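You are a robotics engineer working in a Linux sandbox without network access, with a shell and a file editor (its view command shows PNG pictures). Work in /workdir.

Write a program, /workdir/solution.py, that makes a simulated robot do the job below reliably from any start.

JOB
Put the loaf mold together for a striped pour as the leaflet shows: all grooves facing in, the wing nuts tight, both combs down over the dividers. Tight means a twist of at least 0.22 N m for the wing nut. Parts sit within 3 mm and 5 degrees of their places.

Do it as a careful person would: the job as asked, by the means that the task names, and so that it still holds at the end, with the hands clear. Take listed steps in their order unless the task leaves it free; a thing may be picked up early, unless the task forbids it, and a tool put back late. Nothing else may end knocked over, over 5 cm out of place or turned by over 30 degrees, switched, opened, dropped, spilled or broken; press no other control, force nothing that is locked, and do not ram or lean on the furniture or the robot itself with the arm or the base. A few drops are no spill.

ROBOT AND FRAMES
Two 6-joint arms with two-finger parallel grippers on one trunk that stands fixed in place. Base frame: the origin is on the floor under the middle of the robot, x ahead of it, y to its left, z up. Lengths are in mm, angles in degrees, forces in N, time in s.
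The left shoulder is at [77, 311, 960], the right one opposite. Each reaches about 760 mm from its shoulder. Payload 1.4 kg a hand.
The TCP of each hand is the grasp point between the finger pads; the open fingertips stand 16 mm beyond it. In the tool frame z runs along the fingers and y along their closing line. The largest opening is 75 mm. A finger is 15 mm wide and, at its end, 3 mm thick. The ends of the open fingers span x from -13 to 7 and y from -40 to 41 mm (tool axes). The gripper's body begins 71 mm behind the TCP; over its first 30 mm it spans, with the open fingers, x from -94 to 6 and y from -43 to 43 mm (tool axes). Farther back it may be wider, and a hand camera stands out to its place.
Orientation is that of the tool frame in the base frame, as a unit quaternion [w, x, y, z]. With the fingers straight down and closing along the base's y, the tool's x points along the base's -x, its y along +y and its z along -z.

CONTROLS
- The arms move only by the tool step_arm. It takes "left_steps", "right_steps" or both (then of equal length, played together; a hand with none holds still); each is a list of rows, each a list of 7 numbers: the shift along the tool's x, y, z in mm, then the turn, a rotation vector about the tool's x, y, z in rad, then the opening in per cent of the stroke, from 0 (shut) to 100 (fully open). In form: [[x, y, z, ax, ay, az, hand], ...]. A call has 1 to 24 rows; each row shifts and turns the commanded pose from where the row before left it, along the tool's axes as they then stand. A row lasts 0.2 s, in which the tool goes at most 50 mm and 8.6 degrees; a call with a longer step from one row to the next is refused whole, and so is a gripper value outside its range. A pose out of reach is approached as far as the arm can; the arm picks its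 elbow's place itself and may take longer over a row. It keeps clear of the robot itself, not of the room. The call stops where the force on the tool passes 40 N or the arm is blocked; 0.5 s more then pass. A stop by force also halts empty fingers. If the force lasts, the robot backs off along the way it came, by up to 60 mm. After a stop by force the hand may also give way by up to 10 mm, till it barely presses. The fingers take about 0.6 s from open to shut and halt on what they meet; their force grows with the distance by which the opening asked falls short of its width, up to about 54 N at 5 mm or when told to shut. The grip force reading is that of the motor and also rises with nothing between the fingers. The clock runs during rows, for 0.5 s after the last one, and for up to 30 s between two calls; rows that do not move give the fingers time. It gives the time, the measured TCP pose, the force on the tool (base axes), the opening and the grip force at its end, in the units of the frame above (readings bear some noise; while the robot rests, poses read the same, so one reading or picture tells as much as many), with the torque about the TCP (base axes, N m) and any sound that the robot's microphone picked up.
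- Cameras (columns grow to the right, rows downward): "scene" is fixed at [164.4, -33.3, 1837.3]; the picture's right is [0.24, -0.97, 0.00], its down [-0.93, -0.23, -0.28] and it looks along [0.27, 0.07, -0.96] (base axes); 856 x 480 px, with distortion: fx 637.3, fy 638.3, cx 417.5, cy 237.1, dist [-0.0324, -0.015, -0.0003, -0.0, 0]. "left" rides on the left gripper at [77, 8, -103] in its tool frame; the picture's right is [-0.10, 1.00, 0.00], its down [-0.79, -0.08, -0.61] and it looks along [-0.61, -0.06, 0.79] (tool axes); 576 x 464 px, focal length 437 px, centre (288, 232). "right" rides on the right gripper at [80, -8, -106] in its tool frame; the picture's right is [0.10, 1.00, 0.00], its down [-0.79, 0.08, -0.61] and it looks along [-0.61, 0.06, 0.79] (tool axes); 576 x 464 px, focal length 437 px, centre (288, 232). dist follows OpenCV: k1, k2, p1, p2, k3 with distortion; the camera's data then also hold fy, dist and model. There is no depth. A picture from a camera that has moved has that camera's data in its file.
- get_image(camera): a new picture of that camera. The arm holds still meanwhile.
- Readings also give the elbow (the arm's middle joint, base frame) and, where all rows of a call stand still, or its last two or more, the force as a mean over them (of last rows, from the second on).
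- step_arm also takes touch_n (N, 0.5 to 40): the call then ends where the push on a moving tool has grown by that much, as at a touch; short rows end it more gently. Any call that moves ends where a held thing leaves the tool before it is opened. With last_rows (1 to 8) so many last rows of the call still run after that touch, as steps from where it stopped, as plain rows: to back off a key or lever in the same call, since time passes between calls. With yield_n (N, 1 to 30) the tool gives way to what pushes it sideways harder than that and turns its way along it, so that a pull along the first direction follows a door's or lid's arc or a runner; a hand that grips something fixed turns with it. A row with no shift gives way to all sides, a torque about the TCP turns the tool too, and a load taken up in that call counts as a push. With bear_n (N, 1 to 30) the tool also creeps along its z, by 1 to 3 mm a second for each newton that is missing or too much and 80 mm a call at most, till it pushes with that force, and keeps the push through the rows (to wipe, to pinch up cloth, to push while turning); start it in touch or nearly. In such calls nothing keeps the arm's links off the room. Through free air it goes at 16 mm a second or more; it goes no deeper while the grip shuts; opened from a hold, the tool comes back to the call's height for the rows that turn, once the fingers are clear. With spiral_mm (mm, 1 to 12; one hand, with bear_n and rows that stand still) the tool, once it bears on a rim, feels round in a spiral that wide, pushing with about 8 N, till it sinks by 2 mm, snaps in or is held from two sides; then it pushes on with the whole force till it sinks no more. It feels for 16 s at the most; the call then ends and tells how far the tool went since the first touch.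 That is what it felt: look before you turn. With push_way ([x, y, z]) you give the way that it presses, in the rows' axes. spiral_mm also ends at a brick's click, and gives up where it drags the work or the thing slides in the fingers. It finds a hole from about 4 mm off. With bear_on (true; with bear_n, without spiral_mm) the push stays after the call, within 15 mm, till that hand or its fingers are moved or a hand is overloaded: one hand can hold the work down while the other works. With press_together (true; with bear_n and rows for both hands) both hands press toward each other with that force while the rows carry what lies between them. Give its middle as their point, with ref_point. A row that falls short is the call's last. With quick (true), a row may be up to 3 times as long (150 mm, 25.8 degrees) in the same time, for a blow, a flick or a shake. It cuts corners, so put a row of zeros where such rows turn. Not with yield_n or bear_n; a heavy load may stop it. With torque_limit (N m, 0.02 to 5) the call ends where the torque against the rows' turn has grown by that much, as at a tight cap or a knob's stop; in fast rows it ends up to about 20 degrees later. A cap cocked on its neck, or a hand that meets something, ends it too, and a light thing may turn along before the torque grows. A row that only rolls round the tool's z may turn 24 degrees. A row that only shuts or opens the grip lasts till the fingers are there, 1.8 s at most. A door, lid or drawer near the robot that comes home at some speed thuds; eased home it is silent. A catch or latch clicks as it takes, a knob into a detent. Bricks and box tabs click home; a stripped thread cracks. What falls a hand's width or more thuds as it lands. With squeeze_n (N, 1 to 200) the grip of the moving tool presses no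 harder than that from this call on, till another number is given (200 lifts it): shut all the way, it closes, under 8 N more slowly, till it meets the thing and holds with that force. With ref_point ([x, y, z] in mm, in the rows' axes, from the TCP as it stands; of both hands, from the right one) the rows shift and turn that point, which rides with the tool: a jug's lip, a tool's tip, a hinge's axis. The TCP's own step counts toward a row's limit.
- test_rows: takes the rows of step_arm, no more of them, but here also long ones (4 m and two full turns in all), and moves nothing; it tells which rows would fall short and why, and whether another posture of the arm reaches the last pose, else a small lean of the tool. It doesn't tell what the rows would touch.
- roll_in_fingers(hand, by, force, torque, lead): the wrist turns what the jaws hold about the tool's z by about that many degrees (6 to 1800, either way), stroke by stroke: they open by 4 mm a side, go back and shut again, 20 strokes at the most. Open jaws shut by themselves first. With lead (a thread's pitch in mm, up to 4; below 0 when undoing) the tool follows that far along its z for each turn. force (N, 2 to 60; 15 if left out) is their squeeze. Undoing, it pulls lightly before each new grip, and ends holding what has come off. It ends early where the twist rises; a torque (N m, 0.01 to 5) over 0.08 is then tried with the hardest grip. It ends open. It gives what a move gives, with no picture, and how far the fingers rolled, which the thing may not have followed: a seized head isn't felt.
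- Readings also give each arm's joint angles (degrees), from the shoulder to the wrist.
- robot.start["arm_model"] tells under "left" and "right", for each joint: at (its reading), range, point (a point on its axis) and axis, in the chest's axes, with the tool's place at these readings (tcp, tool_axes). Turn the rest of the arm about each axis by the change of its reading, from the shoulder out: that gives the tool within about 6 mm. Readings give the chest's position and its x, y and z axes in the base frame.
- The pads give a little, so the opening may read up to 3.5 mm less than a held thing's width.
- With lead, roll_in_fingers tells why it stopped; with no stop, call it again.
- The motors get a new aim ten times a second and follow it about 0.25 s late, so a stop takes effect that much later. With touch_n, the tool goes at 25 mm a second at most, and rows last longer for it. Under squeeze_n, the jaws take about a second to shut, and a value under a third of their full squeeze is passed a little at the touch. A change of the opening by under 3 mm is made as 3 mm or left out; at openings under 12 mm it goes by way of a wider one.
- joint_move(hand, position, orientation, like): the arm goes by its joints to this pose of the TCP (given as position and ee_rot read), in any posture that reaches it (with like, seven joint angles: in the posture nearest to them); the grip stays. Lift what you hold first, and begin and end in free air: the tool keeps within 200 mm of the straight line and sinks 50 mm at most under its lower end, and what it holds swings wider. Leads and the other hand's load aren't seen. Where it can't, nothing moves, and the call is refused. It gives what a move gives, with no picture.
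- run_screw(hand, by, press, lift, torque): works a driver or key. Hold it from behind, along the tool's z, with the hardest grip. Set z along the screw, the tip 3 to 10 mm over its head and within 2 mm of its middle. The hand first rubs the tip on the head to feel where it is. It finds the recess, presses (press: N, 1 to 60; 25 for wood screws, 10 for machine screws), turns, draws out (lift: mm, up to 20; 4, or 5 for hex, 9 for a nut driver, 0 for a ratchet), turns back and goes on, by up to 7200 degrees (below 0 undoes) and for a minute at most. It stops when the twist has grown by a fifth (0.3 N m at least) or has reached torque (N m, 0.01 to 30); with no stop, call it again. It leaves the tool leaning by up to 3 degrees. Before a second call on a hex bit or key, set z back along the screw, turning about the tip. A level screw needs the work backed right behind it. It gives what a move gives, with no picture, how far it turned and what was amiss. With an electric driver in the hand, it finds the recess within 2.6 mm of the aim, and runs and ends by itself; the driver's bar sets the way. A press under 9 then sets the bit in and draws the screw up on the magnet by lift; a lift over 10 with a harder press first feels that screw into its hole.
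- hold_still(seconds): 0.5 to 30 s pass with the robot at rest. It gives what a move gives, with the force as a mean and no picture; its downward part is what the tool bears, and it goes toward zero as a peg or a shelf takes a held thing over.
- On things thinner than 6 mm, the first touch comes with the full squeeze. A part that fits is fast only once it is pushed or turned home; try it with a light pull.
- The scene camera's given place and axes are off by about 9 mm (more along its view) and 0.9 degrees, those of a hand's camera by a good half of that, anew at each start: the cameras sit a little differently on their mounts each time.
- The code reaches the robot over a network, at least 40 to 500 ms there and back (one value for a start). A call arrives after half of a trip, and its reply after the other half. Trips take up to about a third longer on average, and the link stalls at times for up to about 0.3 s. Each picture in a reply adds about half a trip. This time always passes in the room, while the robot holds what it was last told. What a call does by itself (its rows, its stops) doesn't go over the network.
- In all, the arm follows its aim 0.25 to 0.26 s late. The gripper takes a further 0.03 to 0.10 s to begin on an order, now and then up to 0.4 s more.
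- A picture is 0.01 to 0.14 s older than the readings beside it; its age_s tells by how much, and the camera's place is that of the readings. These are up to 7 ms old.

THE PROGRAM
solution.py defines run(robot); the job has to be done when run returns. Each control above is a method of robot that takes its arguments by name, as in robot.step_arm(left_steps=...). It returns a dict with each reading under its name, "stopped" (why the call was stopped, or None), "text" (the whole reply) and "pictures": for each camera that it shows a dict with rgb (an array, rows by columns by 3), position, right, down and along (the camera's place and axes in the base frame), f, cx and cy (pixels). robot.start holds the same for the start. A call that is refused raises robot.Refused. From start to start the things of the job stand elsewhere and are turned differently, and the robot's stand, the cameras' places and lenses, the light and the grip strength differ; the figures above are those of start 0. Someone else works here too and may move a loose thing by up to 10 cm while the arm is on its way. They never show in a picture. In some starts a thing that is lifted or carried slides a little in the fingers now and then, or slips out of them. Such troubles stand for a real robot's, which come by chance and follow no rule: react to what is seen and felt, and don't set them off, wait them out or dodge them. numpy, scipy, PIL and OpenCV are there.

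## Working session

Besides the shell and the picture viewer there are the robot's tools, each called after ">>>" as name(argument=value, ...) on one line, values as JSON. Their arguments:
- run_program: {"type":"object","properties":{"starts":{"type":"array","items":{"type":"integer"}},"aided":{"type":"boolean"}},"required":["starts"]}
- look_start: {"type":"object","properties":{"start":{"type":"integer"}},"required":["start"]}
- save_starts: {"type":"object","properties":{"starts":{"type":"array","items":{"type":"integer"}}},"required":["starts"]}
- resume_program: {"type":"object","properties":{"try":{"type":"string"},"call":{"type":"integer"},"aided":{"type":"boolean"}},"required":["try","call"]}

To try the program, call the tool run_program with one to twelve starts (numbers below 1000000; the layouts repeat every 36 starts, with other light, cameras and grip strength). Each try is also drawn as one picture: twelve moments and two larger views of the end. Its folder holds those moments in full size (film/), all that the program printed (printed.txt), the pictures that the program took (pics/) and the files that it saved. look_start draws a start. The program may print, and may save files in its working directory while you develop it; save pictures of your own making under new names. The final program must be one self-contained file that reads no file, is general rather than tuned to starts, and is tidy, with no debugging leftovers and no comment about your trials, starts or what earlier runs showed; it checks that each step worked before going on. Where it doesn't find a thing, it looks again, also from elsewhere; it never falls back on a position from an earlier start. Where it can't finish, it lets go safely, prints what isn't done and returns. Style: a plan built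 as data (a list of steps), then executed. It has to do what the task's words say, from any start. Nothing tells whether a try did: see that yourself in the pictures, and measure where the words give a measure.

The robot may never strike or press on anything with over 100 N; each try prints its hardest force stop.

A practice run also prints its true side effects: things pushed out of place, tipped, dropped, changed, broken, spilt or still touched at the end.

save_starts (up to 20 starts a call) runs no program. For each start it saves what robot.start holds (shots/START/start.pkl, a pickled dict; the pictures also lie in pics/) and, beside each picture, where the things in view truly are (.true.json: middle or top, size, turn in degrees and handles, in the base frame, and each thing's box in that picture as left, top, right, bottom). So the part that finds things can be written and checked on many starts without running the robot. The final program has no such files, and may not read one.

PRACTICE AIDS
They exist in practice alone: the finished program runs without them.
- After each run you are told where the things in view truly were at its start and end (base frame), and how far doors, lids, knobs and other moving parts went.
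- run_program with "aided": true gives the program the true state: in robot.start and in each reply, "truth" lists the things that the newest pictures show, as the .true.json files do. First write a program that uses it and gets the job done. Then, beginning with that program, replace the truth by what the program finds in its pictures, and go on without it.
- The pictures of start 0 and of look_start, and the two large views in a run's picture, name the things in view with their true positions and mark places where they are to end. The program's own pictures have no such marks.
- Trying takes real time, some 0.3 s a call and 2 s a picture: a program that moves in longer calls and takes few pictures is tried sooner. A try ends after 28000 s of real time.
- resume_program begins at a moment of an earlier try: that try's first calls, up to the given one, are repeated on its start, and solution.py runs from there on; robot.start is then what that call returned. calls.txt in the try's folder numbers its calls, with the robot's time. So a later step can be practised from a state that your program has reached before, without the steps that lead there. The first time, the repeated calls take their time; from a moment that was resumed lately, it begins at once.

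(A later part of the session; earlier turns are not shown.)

View /workdir/pics/leaf0.png

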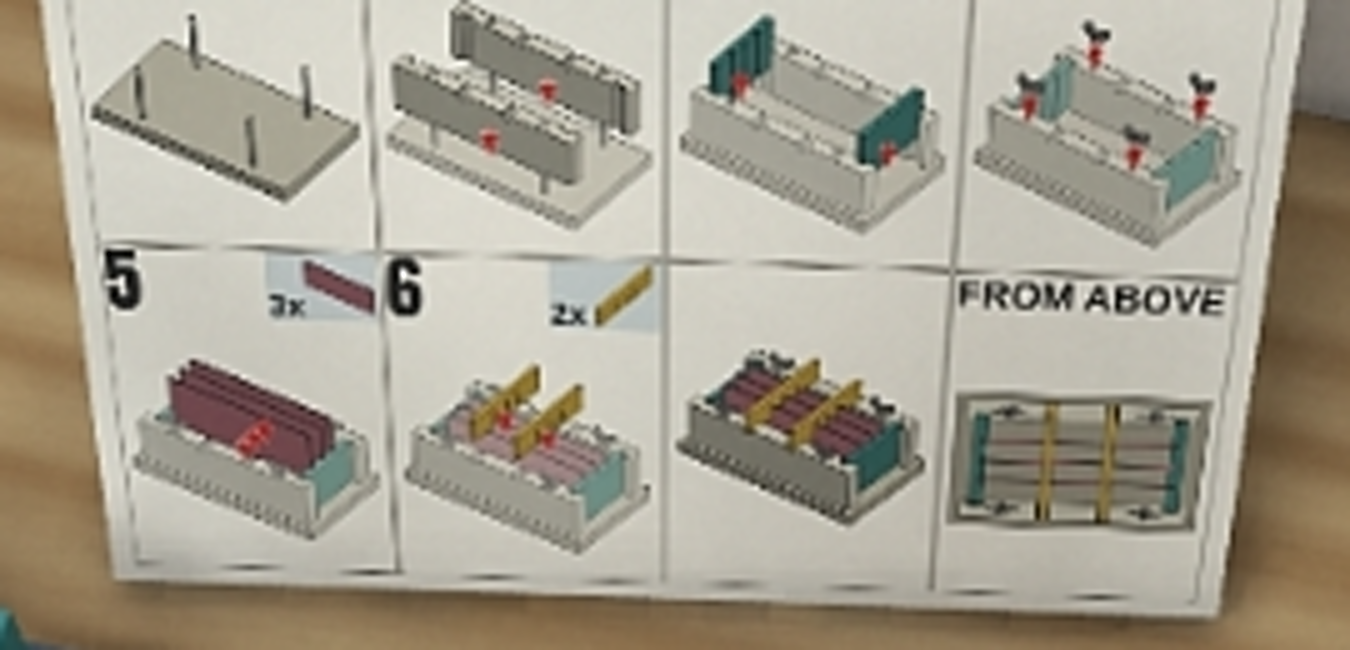

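View /workdir/pics/m0.png

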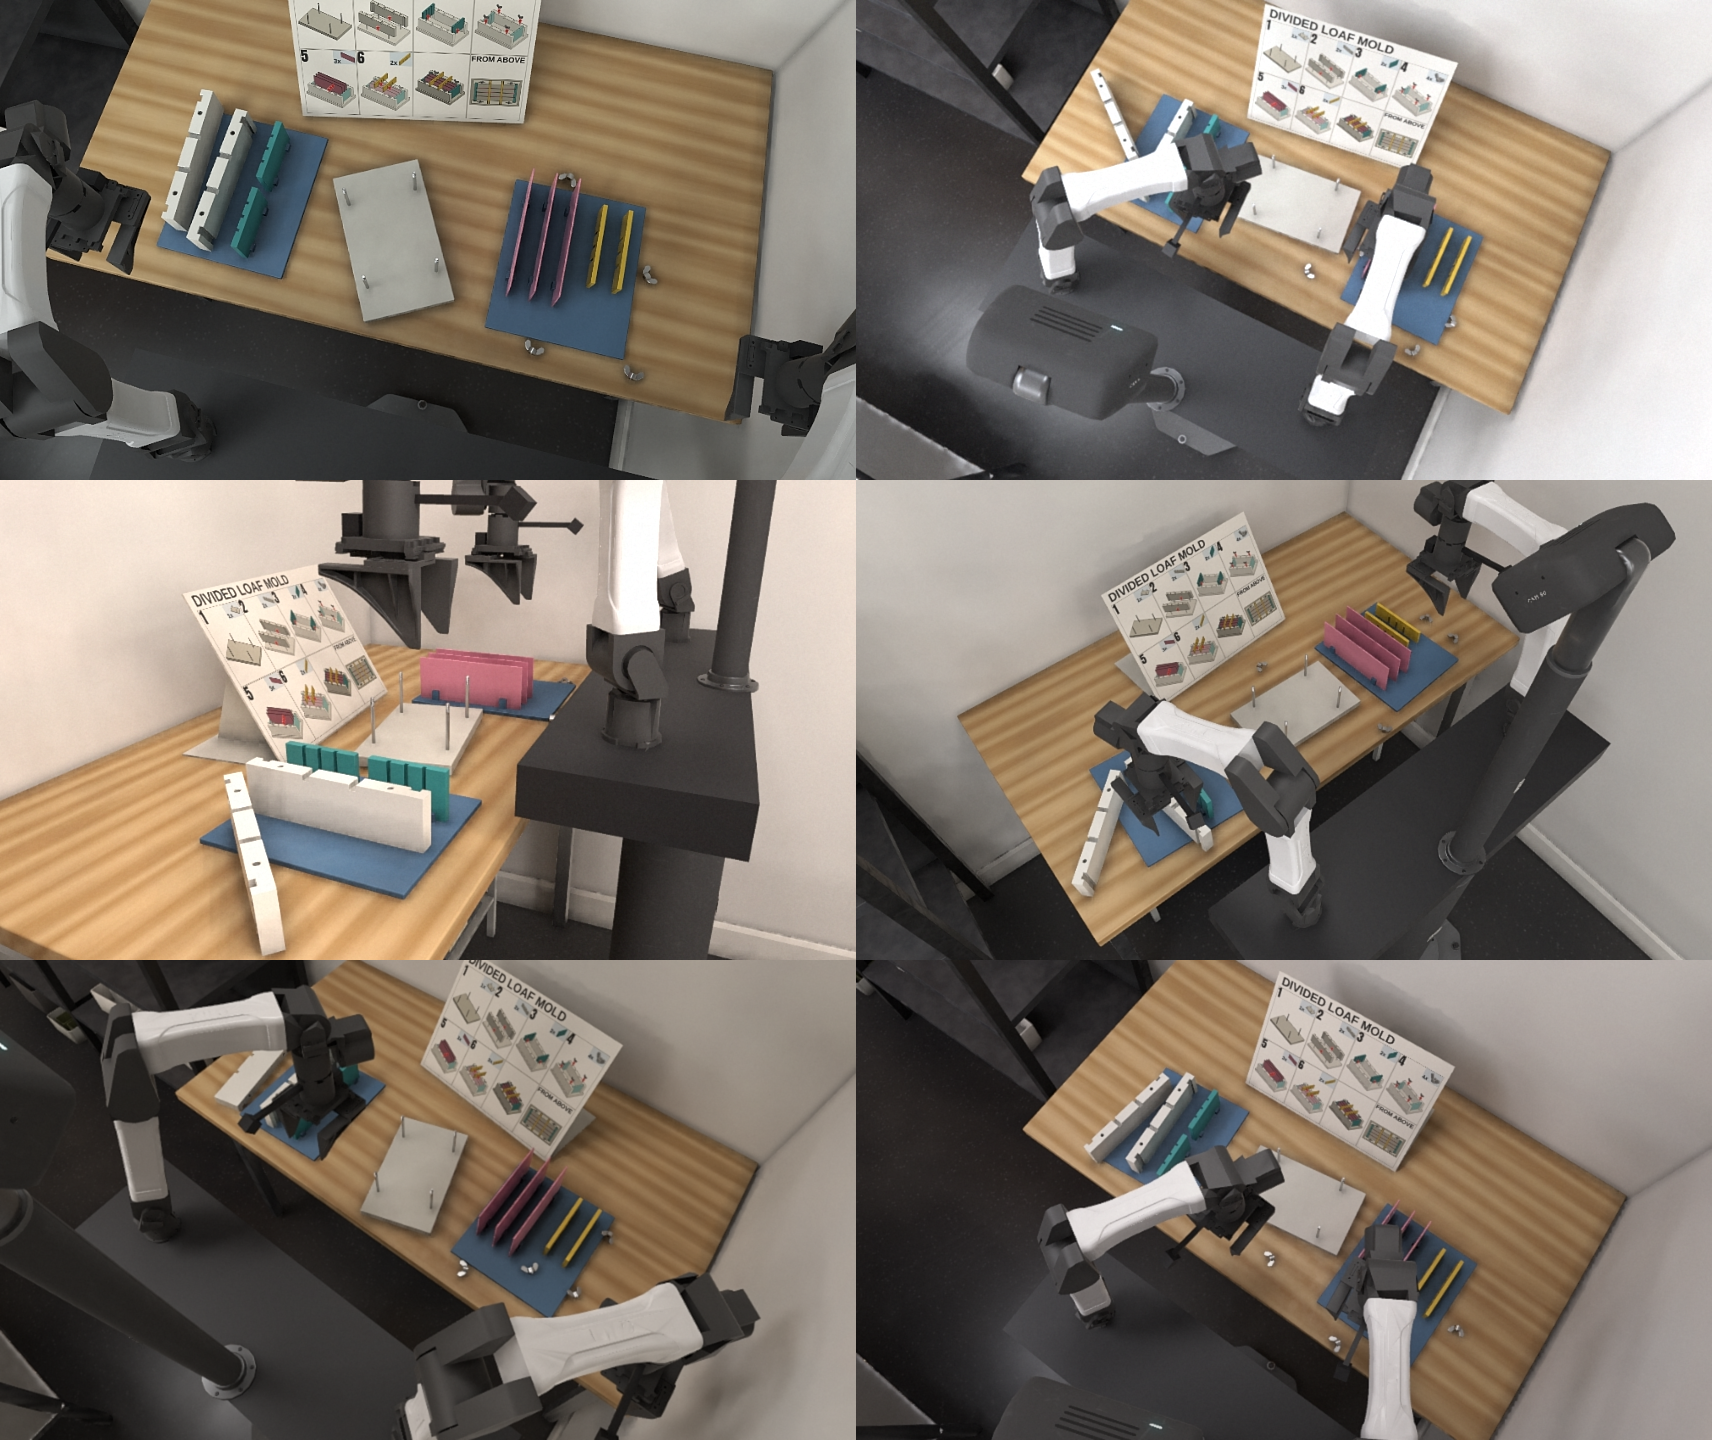

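```bash
cd /workdir; python3 - <<'E'
import json,pickle,numpy as np
for i in range(36):
    th={}
    for c in ('scene','left','right'):
        for t in json.load(open(f'shots/{i}/pics/000_{c}.true.json'))['things']:
            th[(t['name'],tuple(t['centre']))]=t
    d=pickle.load(open(f'shots/{i}/start.pkl','rb'))
    s=d['pictures']['scene']
    print('==',i,'cam',s['position'],s['rgb'].shape,round(s['f']),s.get('model'),'L',d['left_position'],'R',d['right_position'],d['chest position'])
    out={}
    for (n,c),t in th.items():
        out.setdefault(n,[]).append(f"({c[0]:.0f},{c[1]:.0f},{c[2]:.0f}|{t['yaw']:.0f}|{t['tilt']})")
    print('   ','; '.join(n.split()[-1]+' '+' '.join(v) for n,v in sorted(out.items())))
E
```

```text
== 0 cam [ 164.4  -33.3 1837.3] (480, 856, 3) 637 radial L [262.0, 460.0, 1000.6] R [262.1, -464.3, 962.9] [0.0, 0.1, 960.1]
    divider (506,-113,790|0|2) (506,-153,790|0|2) (506,-193,790|0|2); plate (547,346,783|-91|0) (417,349,783|-91|0); wall (508,485,783|-177|0) (484,420,783|-1|0); base (456,103,789|27|0); board (481,-210,754|-90|0); board (483,392,750|-91|0); comb (521,-250,767|-90|0) (521,-295,767|-90|0); nut (496,-351,747|34|90) (321,-348,747|76|90) (642,-183,747|-111|90) (324,-178,747|73|90)
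== 1 cam [  53.1 -211.3 2184.8] (480, 856, 3) 642 radial L [268.0, 50.1, 997.5] R [328.8, -266.3, 1016.0] [0.1, 0.0, 960.0]
    divider (465,-269,790|0|2) (465,-309,790|0|2) (465,-349,790|0|2); plate (496,195,783|-90|0) (366,195,783|-90|0); wall (451,415,780|51|3) (431,268,783|0|0); base (458,-57,789|-85|0); board (440,-366,754|-90|0); board (431,240,750|-90|0); comb (480,-406,767|-90|0) (480,-451,767|-90|0); nut (421,-236,747|-103|94) (362,-494,747|170|90) (324,-155,747|45|90) (265,-442,747|136|90)
== 2 cam [ -12.1 1073.2 1151. ] (480, 856, 3) 642 radial L [249.4, 472.4, 1013.8] R [318.0, -99.8, 963.3] [0.2, 0.0, 960.1]
    divider (406,-63,790|0|2) (406,-103,790|0|2) (406,-143,790|0|2); plate (446,395,783|-90|0) (316,395,783|-90|0); leaflet (672,137,873|-85|0); wall (405,600,781|136|3) (381,468,783|0|0); base (414,138,789|-80|0); board (381,-160,754|-90|0); board (381,440,750|-90|0); comb (421,-200,767|-90|0) (421,-245,767|-90|0); nut (269,-295,746|2|120) (230,-41,747|-76|90) (465,-303,747|-105|90)
== 3 cam [-219.5  591.2 1993.6] (480, 856, 3) 642 radial L [301.5, 395.4, 960.1] R [321.4, -329.1, 1029.7] [-0.1, -0.1, 959.9]
    divider (478,-223,790|4|2) (481,-262,790|4|2) (484,-302,790|4|2); plate (542,283,783|-94|0) (413,292,783|-94|0); wall (458,498,780|-48|3) (427,356,783|-173|0); base (465,-25,789|-91|0); board (460,-321,754|-86|0); board (481,333,750|-94|0); comb (503,-358,767|-86|0) (506,-403,767|-86|0); nut (624,-45,747|-71|90) (295,-153,747|34|90) (387,-494,747|165|90) (481,-491,747|-152|90)
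== 4 cam [  -4.  -349.4 1733. ] (480, 856, 3) 515 radial L [310.8, 120.3, 998.0] R [246.5, -481.7, 991.5] [-0.0, -0.3, 960.1]
    divider (560,-164,790|0|2) (560,-204,790|0|2) (560,-244,790|0|2); plate (591,324,783|-87|0) (461,318,783|-87|0); wall (503,548,751|-168|90) (523,394,783|3|0); base (502,29,789|17|0); board (535,-260,754|-90|0); board (524,366,750|-87|0); comb (574,-300,767|-90|0) (574,-345,767|-90|0); nut (621,-388,750|-93|88) (457,-294,755|142|90) (378,-184,747|-155|90) (471,-392,747|150|90)
== 5 cam [ 106.9  -97.3 2134.9] (480, 856, 3) 642 radial L [292.3, 160.6, 1028.7] R [306.7, -133.1, 1010.0] [-0.1, 0.1, 960.1]
    divider (512,-65,790|-1|2) (512,-105,790|-1|2) (511,-145,790|-1|2); plate (550,416,783|-85|0) (420,404,783|-85|0); wall (443,553,783|173|0) (478,483,783|5|0); base (514,127,789|-81|0); board (486,-161,754|-91|0); comb (525,-202,767|-91|0) (524,-247,767|-91|0); nut (367,99,747|-127|90) (321,-256,747|-81|90) (471,-318,747|-79|90) (298,-122,747|-122|90)
== 6 cam [ 107.7 1235.9 1727.5] (480, 856, 3) 642 radial L [303.6, 135.7, 964.4] R [316.1, -108.1, 964.0] [-0.0, -0.0, 960.1]
    divider (456,-63,790|0|2) (456,-103,790|0|2) (456,-143,790|0|2); plate (494,383,783|-91|0) (365,386,783|-91|0); wall (385,650,775|-30|0) (431,458,783|-1|0); base (434,97,789|-15|0); board (431,-160,754|-90|0); board (431,430,750|-91|0); comb (471,-200,767|-90|0) (471,-245,767|-90|0); nut (274,267,747|-12|90) (272,-76,746|158|120) (366,-349,747|-144|90) (523,-320,747|158|90)
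== 7 cam [ 148.  -495.2 1702.5] (480, 856, 3) 462 radial L [298.4, 400.5, 961.2] R [340.9, -250.5, 963.0] [0.0, -0.1, 959.8]
    divider (456,-213,790|0|2) (456,-253,790|0|2) (456,-293,790|0|2); plate (498,275,783|-82|0) (369,257,783|-82|0); wall (472,475,780|26|6) (437,330,783|-173|0); base (436,16,789|-93|0); board (431,-310,754|-90|0); board (428,310,750|-82|0); comb (471,-350,767|-90|0) (471,-395,767|-90|0); nut (282,-390,749|-27|108) (265,-168,747|-96|90) (354,-454,747|-93|90) (407,-179,747|40|90)
== 8 cam [   0.   -26.1 1813. ] (480, 856, 3) 642 radial L [292.1, 414.8, 961.1] R [222.2, -501.5, 996.3] [-0.1, 0.1, 959.9]
    divider (420,-210,790|0|2) (420,-250,790|0|2) (420,-290,790|0|2); plate (449,256,783|-87|0) (320,250,783|-87|0); wall (384,439,780|-164|8) (381,326,783|3|0); base (439,12,789|-83|0); board (395,-307,754|-90|0); board (382,298,750|-87|0); comb (435,-347,767|-90|0) (434,-392,767|-90|0); nut (272,-79,747|137|90) (205,-440,747|-155|90) (215,-221,747|67|90) (309,-484,747|174|90)
== 9 cam [ -42.2  356.2 2191.6] (480, 856, 3) 642 radial L [312.3, 121.7, 963.4] R [339.8, -200.4, 963.1] [-0.1, 0.0, 960.1]
    divider (406,-113,790|0|2) (406,-153,790|0|2) (406,-193,790|0|2); plate (444,359,783|-89|0) (314,357,783|-89|0); wall (373,574,780|33|4) (346,402,783|0|0); base (427,71,789|-88|0); board (381,-210,754|-90|0); board (379,403,750|-89|0); comb (421,-250,767|-90|0) (421,-295,767|-90|0); nut (216,-364,747|-169|90) (197,-148,747|80|90) (315,-248,755|-172|90) (213,7,747|124|90)
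== 10 cam [ -70.9  871.7 2238.4] (480, 856, 3) 642 radial L [315.3, 112.2, 963.3] R [256.1, -474.1, 963.1] [-0.1, -0.1, 959.9]
    divider (507,-167,790|-6|2) (504,-207,790|-6|2) (500,-247,790|-6|2); plate (543,302,783|-87|0) (414,295,783|-87|0); wall (456,225,783|-174|0) (475,371,783|3|0); base (545,28,789|-92|0); board (473,-261,754|-96|0); board (476,343,750|-87|0); comb (509,-305,767|-96|0) (504,-350,767|-96|0); nut (362,96,747|23|90) (391,-358,755|114|90) (373,6,747|143|90) (331,-37,747|-101|90)
== 11 cam [ 244.6   79.7 1933.2] (480, 856, 3) 624 radial L [287.6, 171.9, 997.7] R [268.2, -459.5, 962.3] [0.1, -0.1, 959.9]
    divider (556,-113,790|0|2) (556,-153,790|0|2) (556,-193,790|0|2); plate (592,398,783|-82|0) (463,379,783|-82|0); wall (515,584,780|29|6) (480,443,783|-6|0); base (560,113,789|-90|0); board (531,-210,754|-90|0); board (521,433,750|-82|0); comb (571,-250,767|-90|0) (571,-295,767|-90|0); nut (357,-344,747|51|90) (410,67,747|-104|90) (389,-116,749|86|76) (556,-363,747|77|90)
== 12 cam [ 147.9  218.3 1842. ] (480, 856, 3) 486 radial L [288.2, 423.6, 961.9] R [320.0, -232.0, 997.8] [-0.0, -0.2, 960.1]
    divider (456,-163,790|0|2) (456,-203,790|0|2) (456,-243,790|0|2); plate (491,336,783|-90|0) (361,337,783|-90|0); wall (407,530,780|-164|6) (427,409,783|0|0); base (474,24,789|-97|0); board (431,-260,754|-90|0); board (427,381,750|-90|0); comb (471,-300,767|-90|0) (471,-345,767|-90|0); nut (273,-50,747|-40|90) (330,23,747|-128|90) (391,-400,747|117|90) (257,-172,747|-100|90)
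== 13 cam [ 179.5 -504.2 1694.8] (480, 856, 3) 476 radial L [296.2, 407.2, 994.1] R [357.0, -302.4, 964.2] [0.1, -0.0, 960.1]
    divider (513,-222,790|-1|2) (512,-262,790|-1|2) (511,-302,790|-1|2); plate (547,255,783|-86|0) (418,246,783|-86|0); wall (459,467,751|-179|90) (477,324,783|4|0); base (487,-9,789|-53|0); board (485,-318,754|-91|0); board (479,296,750|-86|0); comb (524,-359,767|-91|0) (523,-404,767|-91|0); nut (307,-212,747|18|90) (605,-445,748|-154|85) (302,-147,747|-8|90)
== 14 cam [ 145.5 -512.8 1719.8] (480, 856, 3) 537 radial L [296.3, 409.9, 962.6] R [218.2, -511.1, 964.2] [-0.1, 0.1, 960.0]
    divider (556,-213,790|0|2) (556,-253,790|0|2) (556,-293,790|0|2); plate (596,245,783|-90|0) (466,245,783|-90|0); wall (484,442,775|5|0) (540,293,783|173|0); base (570,-5,789|-76|0); board (531,-310,754|-90|0); board (531,290,750|-90|0); comb (571,-350,767|-90|0) (571,-395,767|-90|0); nut (428,85,747|81|90) (373,-20,747|167|90) (565,-463,747|-91|90) (448,-417,755|-70|90)
== 15 cam [-181.2 1100.7 2157.5] (480, 856, 3) 642 radial L [278.3, 434.9, 961.1] R [240.9, -486.9, 982.3] [0.1, -0.1, 959.9]
    divider (556,-213,790|0|2) (556,-253,790|0|2) (556,-293,790|0|2); plate (600,275,783|-86|0) (471,265,783|-86|0); wall (587,467,781|-146|5) (530,343,783|4|0); base (565,15,789|-88|0); board (531,-310,754|-90|0); board (532,315,750|-86|0); comb (571,-350,767|-90|0) (571,-395,767|-90|0); nut (560,-457,747|-161|90) (373,-399,747|35|90) (432,-123,747|128|90) (636,-437,748|97|88)
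== 16 cam [-511.9 1105.9 1767. ] (480, 856, 3) 642 radial L [322.1, 90.9, 964.0] R [303.8, -250.3, 1012.0] [-0.1, 0.1, 960.0]
    divider (431,-164,790|-1|2) (430,-204,790|-1|2) (429,-244,790|-1|2); plate (497,310,783|-85|0) (367,299,783|-85|0); wall (363,263,783|5|0) (394,378,783|13|0); base (400,50,789|-80|0); board (404,-260,754|-91|0); board (428,349,750|-85|0); comb (443,-301,767|-91|0) (442,-346,767|-91|0); nut (316,-289,755|-42|90) (373,-426,747|-151|90) (270,-420,747|42|90) (516,-428,747|12|90)
== 17 cam [ 113.4  151.3 1847.5] (480, 856, 3) 642 radial L [265.4, 64.2, 964.0] R [315.5, -235.9, 963.5] [-0.0, 0.0, 960.0]
    divider (401,-213,790|1|2) (401,-253,790|1|2) (402,-293,790|1|2); plate (444,220,783|-94|0) (314,228,783|-94|0); wall (482,480,775|152|0) (384,297,783|-4|0); base (413,-24,789|-96|0); board (377,-310,754|-89|0); board (382,269,750|-94|0); comb (417,-349,767|-89|0) (418,-394,767|-89|0); nut (190,-269,747|-93|90) (233,24,747|-138|90) (196,-114,747|142|90) (309,-427,755|-89|90)
== 18 cam [-557.4  884.6 1987.5] (480, 856, 3) 642 radial L [308.1, 380.0, 962.7] R [189.0, -526.3, 1013.4] [0.1, 0.2, 960.1]
    divider (490,-263,790|3|2) (493,-303,790|3|2) (495,-343,790|3|2); plate (546,195,783|-90|0) (416,195,783|-90|0); wall (519,411,775|179|0) (475,261,783|-9|0); base (521,-70,789|-97|0); board (471,-361,754|-87|0); board (481,240,750|-90|0); comb (513,-399,767|-87|0) (515,-444,767|-87|0); nut (335,-366,755|-21|90) (404,-497,747|-12|90) (327,-479,747|96|90) (334,-181,747|137|90)
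== 19 cam [ 119.1  -96.2 2154.1] (480, 856, 3) 642 radial L [311.0, 121.9, 984.9] R [345.2, -184.6, 963.9] [-0.0, 0.1, 960.0]
    divider (506,-163,790|0|2) (506,-203,790|0|2) (506,-243,790|0|2); plate (546,295,783|-90|0) (416,295,783|-90|0); wall (426,449,783|-161|0) (481,368,783|0|0); base (530,30,789|-91|0); board (481,-260,754|-90|0); board (481,340,750|-90|0); comb (521,-300,767|-90|0) (521,-345,767|-90|0); nut (312,-101,747|26|90) (366,-372,755|0|90) (302,-248,747|79|90) (493,-398,747|139|90)
== 20 cam [  81.9   85.8 1805.4] (480, 856, 3) 642 radial L [305.8, 381.5, 963.0] R [308.1, -246.8, 1022.7] [0.1, 0.1, 959.9]
    divider (406,-263,790|0|2) (406,-303,790|0|2) (406,-343,790|0|2); plate (445,240,783|-86|0) (315,232,783|-86|0); wall (411,364,783|-175|0) (375,309,783|4|0); base (368,-28,789|39|0); board (381,-360,754|-90|0); board (377,281,750|-86|0); comb (421,-400,767|-90|0) (421,-445,767|-90|0); nut (295,-412,755|13|90) (297,-472,754|163|120) (223,-322,746|3|120) (379,-521,747|-35|90)
== 21 cam [ -72.8 1038.1 1636.2] (480, 856, 3) 642 radial L [303.6, 136.4, 963.9] R [349.9, -181.3, 964.2] [0.0, -0.2, 960.1]
    divider (563,-110,790|1|2) (564,-150,790|1|2) (565,-190,790|1|2); plate (591,341,783|-94|0) (461,350,783|-94|0); wall (570,537,781|23|5) (532,418,783|-4|0); base (528,80,789|30|0); board (540,-208,754|-89|0); board (530,391,750|-94|0); comb (581,-247,767|-89|0) (582,-292,767|-89|0); nut (357,-110,747|-152|90) (388,-178,747|-58|102) (495,-374,747|-159|90) (366,-340,747|172|90)
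== 22 cam [ -13.6 -185.5 2201.2] (480, 856, 3) 642 radial L [268.3, 54.4, 964.6] R [209.9, -514.2, 963.9] [-0.1, -0.1, 960.0]
    divider (469,-224,790|-2|2) (468,-264,790|-2|2) (466,-304,790|-2|2); plate (479,208,783|-99|0) (351,227,783|-99|0); wall (459,432,780|-64|3) (475,273,783|171|0); base (418,-36,789|162|0); board (441,-319,754|-92|0); board (422,262,750|-99|0); comb (479,-361,767|-92|0) (478,-406,767|-92|0); nut (366,-370,755|26|90) (321,-480,747|86|90) (249,-245,747|-103|90) (278,-375,747|146|90)
== 23 cam [ 265.4 -241.8 2119.4] (480, 856, 3) 564 radial L [270.9, 449.3, 961.5] R [291.8, -160.7, 994.6] [0.1, 0.1, 959.8]
    divider (556,-113,790|0|2) (556,-153,790|0|2) (556,-193,790|0|2); plate (598,351,783|-88|0) (468,346,783|-88|0); wall (616,468,783|1|0) (530,421,783|2|0); base (555,90,789|-83|0); board (531,-210,754|-90|0); board (531,393,750|-88|0); comb (571,-250,767|-90|0) (571,-295,767|-90|0); nut (397,-175,755|26|90) (420,3,747|-33|90) (496,-361,747|47|90) (375,-247,747|-178|90)
== 24 cam [ -99.7  337.9 2155.4] (480, 856, 3) 642 radial L [325.0, 263.5, 1023.0] R [287.7, -418.7, 961.6] [-0.0, 0.1, 960.0]
    divider (406,-63,790|0|2) (406,-103,790|0|2) (406,-143,790|0|2); plate (451,427,783|-88|0) (321,423,783|-88|0); wall (358,586,783|180|0) (429,490,783|-7|0); base (387,134,789|-91|0); board (381,-160,754|-90|0); board (384,470,750|-88|0); comb (421,-200,767|-90|0) (421,-245,767|-90|0); nut (225,111,747|177|90) (446,-321,747|125|90) (256,56,747|-171|90) (288,-328,747|-67|90)
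== 25 cam [ 123.9  247.3 1793.3] (480, 856, 3) 634 radial L [309.2, 373.7, 962.8] R [280.7, -276.2, 1007.1] [-0.1, 0.0, 959.9]
    divider (406,-213,790|0|2) (406,-253,790|0|2) (406,-293,790|0|2); plate (447,220,783|-92|0) (317,224,783|-92|0); wall (324,413,775|177|0) (384,295,783|-2|0); base (366,-38,789|6|0); board (381,-310,754|-90|0); board (383,267,750|-92|0); comb (421,-350,767|-90|0) (421,-395,767|-90|0); nut (226,-382,747|-70|90) (390,-453,747|-50|90) (218,-467,747|62|90) (318,-478,747|-127|90)
== 26 cam [ -75.6  654.6 1907.2] (480, 856, 3) 642 radial L [295.6, 406.4, 963.2] R [293.0, -263.9, 964.2] [-0.1, -0.1, 960.0]
    divider (556,-213,790|0|2) (556,-253,790|0|2) (556,-293,790|0|2); plate (596,245,783|-90|0) (466,245,783|-90|0); wall (559,440,780|-163|6) (552,323,783|-4|0); base (581,-12,789|88|0); board (531,-310,754|-90|0); board (531,290,750|-90|0); comb (571,-350,767|-90|0) (571,-395,767|-90|0); nut (400,-167,747|-168|90) (402,-66,747|172|90) (403,-493,747|-169|90) (396,-272,755|-141|90)
== 27 cam [-265.   699.6 1414. ] (480, 856, 3) 642 radial L [285.0, 428.4, 1009.5] R [233.5, -492.2, 985.4] [0.1, -0.0, 960.0]
    divider (456,-163,790|0|2) (456,-203,790|0|2) (456,-243,790|0|2); plate (493,310,783|-86|0) (363,301,783|-86|0); wall (454,530,780|-57|3) (423,378,783|4|0); base (464,43,789|94|0); board (431,-260,754|-90|0); board (425,351,750|-86|0); comb (471,-300,767|-90|0) (471,-345,767|-90|0); nut (338,-108,747|70|90) (265,-321,747|115|90) (263,-411,747|-115|90)
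== 28 cam [ -25.1  -21.6 2139.5] (480, 856, 3) 642 radial L [294.6, 407.6, 963.9] R [216.4, -509.6, 965.2] [0.0, -0.0, 960.0]
    divider (506,-213,790|0|2) (506,-253,790|0|2) (506,-293,790|0|2); plate (544,231,783|-93|0) (414,238,783|-93|0); wall (547,393,783|-170|0) (427,302,783|163|0); base (482,30,789|-6|0); board (481,-310,754|-90|0); board (481,279,750|-93|0); comb (521,-350,767|-90|0) (521,-395,767|-90|0); nut (302,83,747|22|90) (431,-462,747|-12|90) (556,-466,747|-135|90) (295,-92,747|-100|90)
== 29 cam [-282.7  578.8 1828. ] (480, 856, 3) 642 radial L [304.5, 386.9, 963.1] R [283.6, -275.1, 1007.2] [-0.0, 0.1, 960.0]
    divider (406,-213,790|0|2) (406,-253,790|0|2) (406,-293,790|0|2); plate (446,264,783|-94|0) (317,272,783|-94|0); wall (380,205,783|-6|0) (386,341,783|-4|0); base (362,-51,789|-19|0); board (381,-310,754|-90|0); board (384,313,750|-94|0); comb (421,-350,767|-90|0) (421,-395,767|-90|0); nut (230,-428,747|-75|90) (408,-456,747|-13|90) (481,-440,749|58|109) (306,-445,747|65|90)
== 30 cam [ -96.4 1143.8 2254.2] (480, 856, 3) 642 radial L [292.4, 415.3, 963.6] R [350.1, -289.4, 964.6] [0.1, 0.0, 959.8]
    divider (406,-163,790|0|2) (406,-203,790|0|2) (406,-243,790|0|2); plate (444,318,783|-89|0) (314,317,783|-89|0); wall (401,529,781|-129|3) (378,390,783|1|0); base (360,43,789|-15|0); board (381,-260,754|-90|0); board (378,362,750|-89|0); comb (421,-300,767|-90|0) (421,-345,767|-90|0); nut (241,-212,755|-139|90) (284,-411,747|-132|90) (354,-433,747|94|90)
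== 31 cam [ -24.1  476.4 1666.2] (480, 856, 3) 537 radial L [272.4, 447.7, 1001.5] R [335.9, -206.6, 964.4] [-0.1, 0.1, 959.9]
    divider (506,-113,790|0|2) (506,-153,790|0|2) (506,-193,790|0|2); plate (547,335,783|-87|0) (417,329,783|-87|0); wall (486,558,775|164|0) (489,377,783|178|0); base (470,86,789|-80|0); board (481,-210,754|-90|0); board (480,377,750|-87|0); comb (521,-250,767|-90|0) (521,-295,767|-90|0); nut (396,-355,747|126|90) (322,-275,746|-170|120) (318,-183,747|-100|90)
== 32 cam [-322.4  987.9 2076.7] (480, 856, 3) 642 radial L [296.3, 402.0, 963.0] R [212.8, -513.6, 964.6] [0.1, 0.0, 959.8]
    divider (454,-266,790|0|2) (454,-306,790|0|2) (454,-346,790|0|2); plate (496,195,783|-90|0) (366,195,783|-90|0); wall (385,383,781|-23|6) (431,268,783|0|0); base (508,-34,789|-91|0); board (429,-363,754|-90|0); board (431,240,750|-90|0); comb (469,-403,767|-90|0) (469,-448,767|-90|0); nut (393,-225,747|66|90) (285,-133,747|-8|90) (330,-193,747|-31|90) (272,-422,746|-9|120)
== 33 cam [ 209.3  131.  1911. ] (480, 856, 3) 534 radial L [287.7, 425.3, 962.2] R [231.8, -498.4, 963.5] [-0.0, -0.1, 960.0]
    divider (549,-172,790|-1|2) (548,-212,790|-1|2) (547,-252,790|-1|2); plate (598,301,783|-91|0) (468,303,783|-91|0); wall (582,518,751|172|90) (534,375,783|-1|0); base (508,33,789|78|0); board (522,-268,754|-91|0); board (534,347,750|-91|0); comb (561,-309,767|-91|0) (560,-354,767|-91|0); nut (657,-116,747|-122|90) (372,-380,748|2|89) (465,-427,747|39|90) (539,-431,747|-29|90)
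== 34 cam [ 194.    25.4 1859. ] (480, 856, 3) 611 radial L [306.1, 125.9, 963.5] R [261.1, -464.2, 995.2] [-0.2, 0.2, 959.9]
    divider (472,-118,790|-3|2) (470,-157,790|-3|2) (468,-197,790|-3|2); plate (492,403,783|-79|0) (365,378,783|-79|0); wall (287,128,775|93|0) (414,462,783|11|0); base (462,82,789|-85|0); board (442,-213,754|-93|0); board (420,435,750|-79|0); comb (480,-255,767|-93|0) (478,-300,767|-93|0); nut (302,-33,747|104|90) (242,-257,747|-85|90) (319,-182,755|-57|90) (250,-126,747|144|90)
== 35 cam [  52.6  842.4 1845.7] (480, 856, 3) 642 radial L [275.1, 441.1, 995.1] R [246.9, -482.1, 1018.4] [-0.1, 0.0, 959.9]
    divider (556,-163,790|0|2) (556,-203,790|0|2) (556,-243,790|0|2); plate (594,299,783|-86|0) (464,291,783|-86|0); wall (640,431,783|10|0) (525,368,783|4|0); base (514,71,789|161|0); board (527,340,750|-86|0); comb (571,-300,767|-90|0) (571,-345,767|-90|0); nut (527,-409,747|38|90) (422,-398,747|104|90) (351,-245,747|60|90) (467,-351,755|-172|90)
```

```bash
cd /workdir; python3 - <<'E'
import cv2, numpy as np
for k in range(3):
    ims=[cv2.resize(cv2.imread(f'/workdir/shots/{i}/pics/000_scene.png'),(642,360),interpolation=cv2.INTER_AREA) for i in range(12*k,12*k+12)]
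    for j,im in enumerate(ims): cv2.putText(im,str(12*k+j),(5,25),0,0.9,(0,0,255),2)
    cv2.imwrite(f'/workdir/pics/m{k}.png',np.vstack([np.hstack(ims[i:i+3]) for i in (0,3,6,9)]))
E
```

```text
(no output)
```

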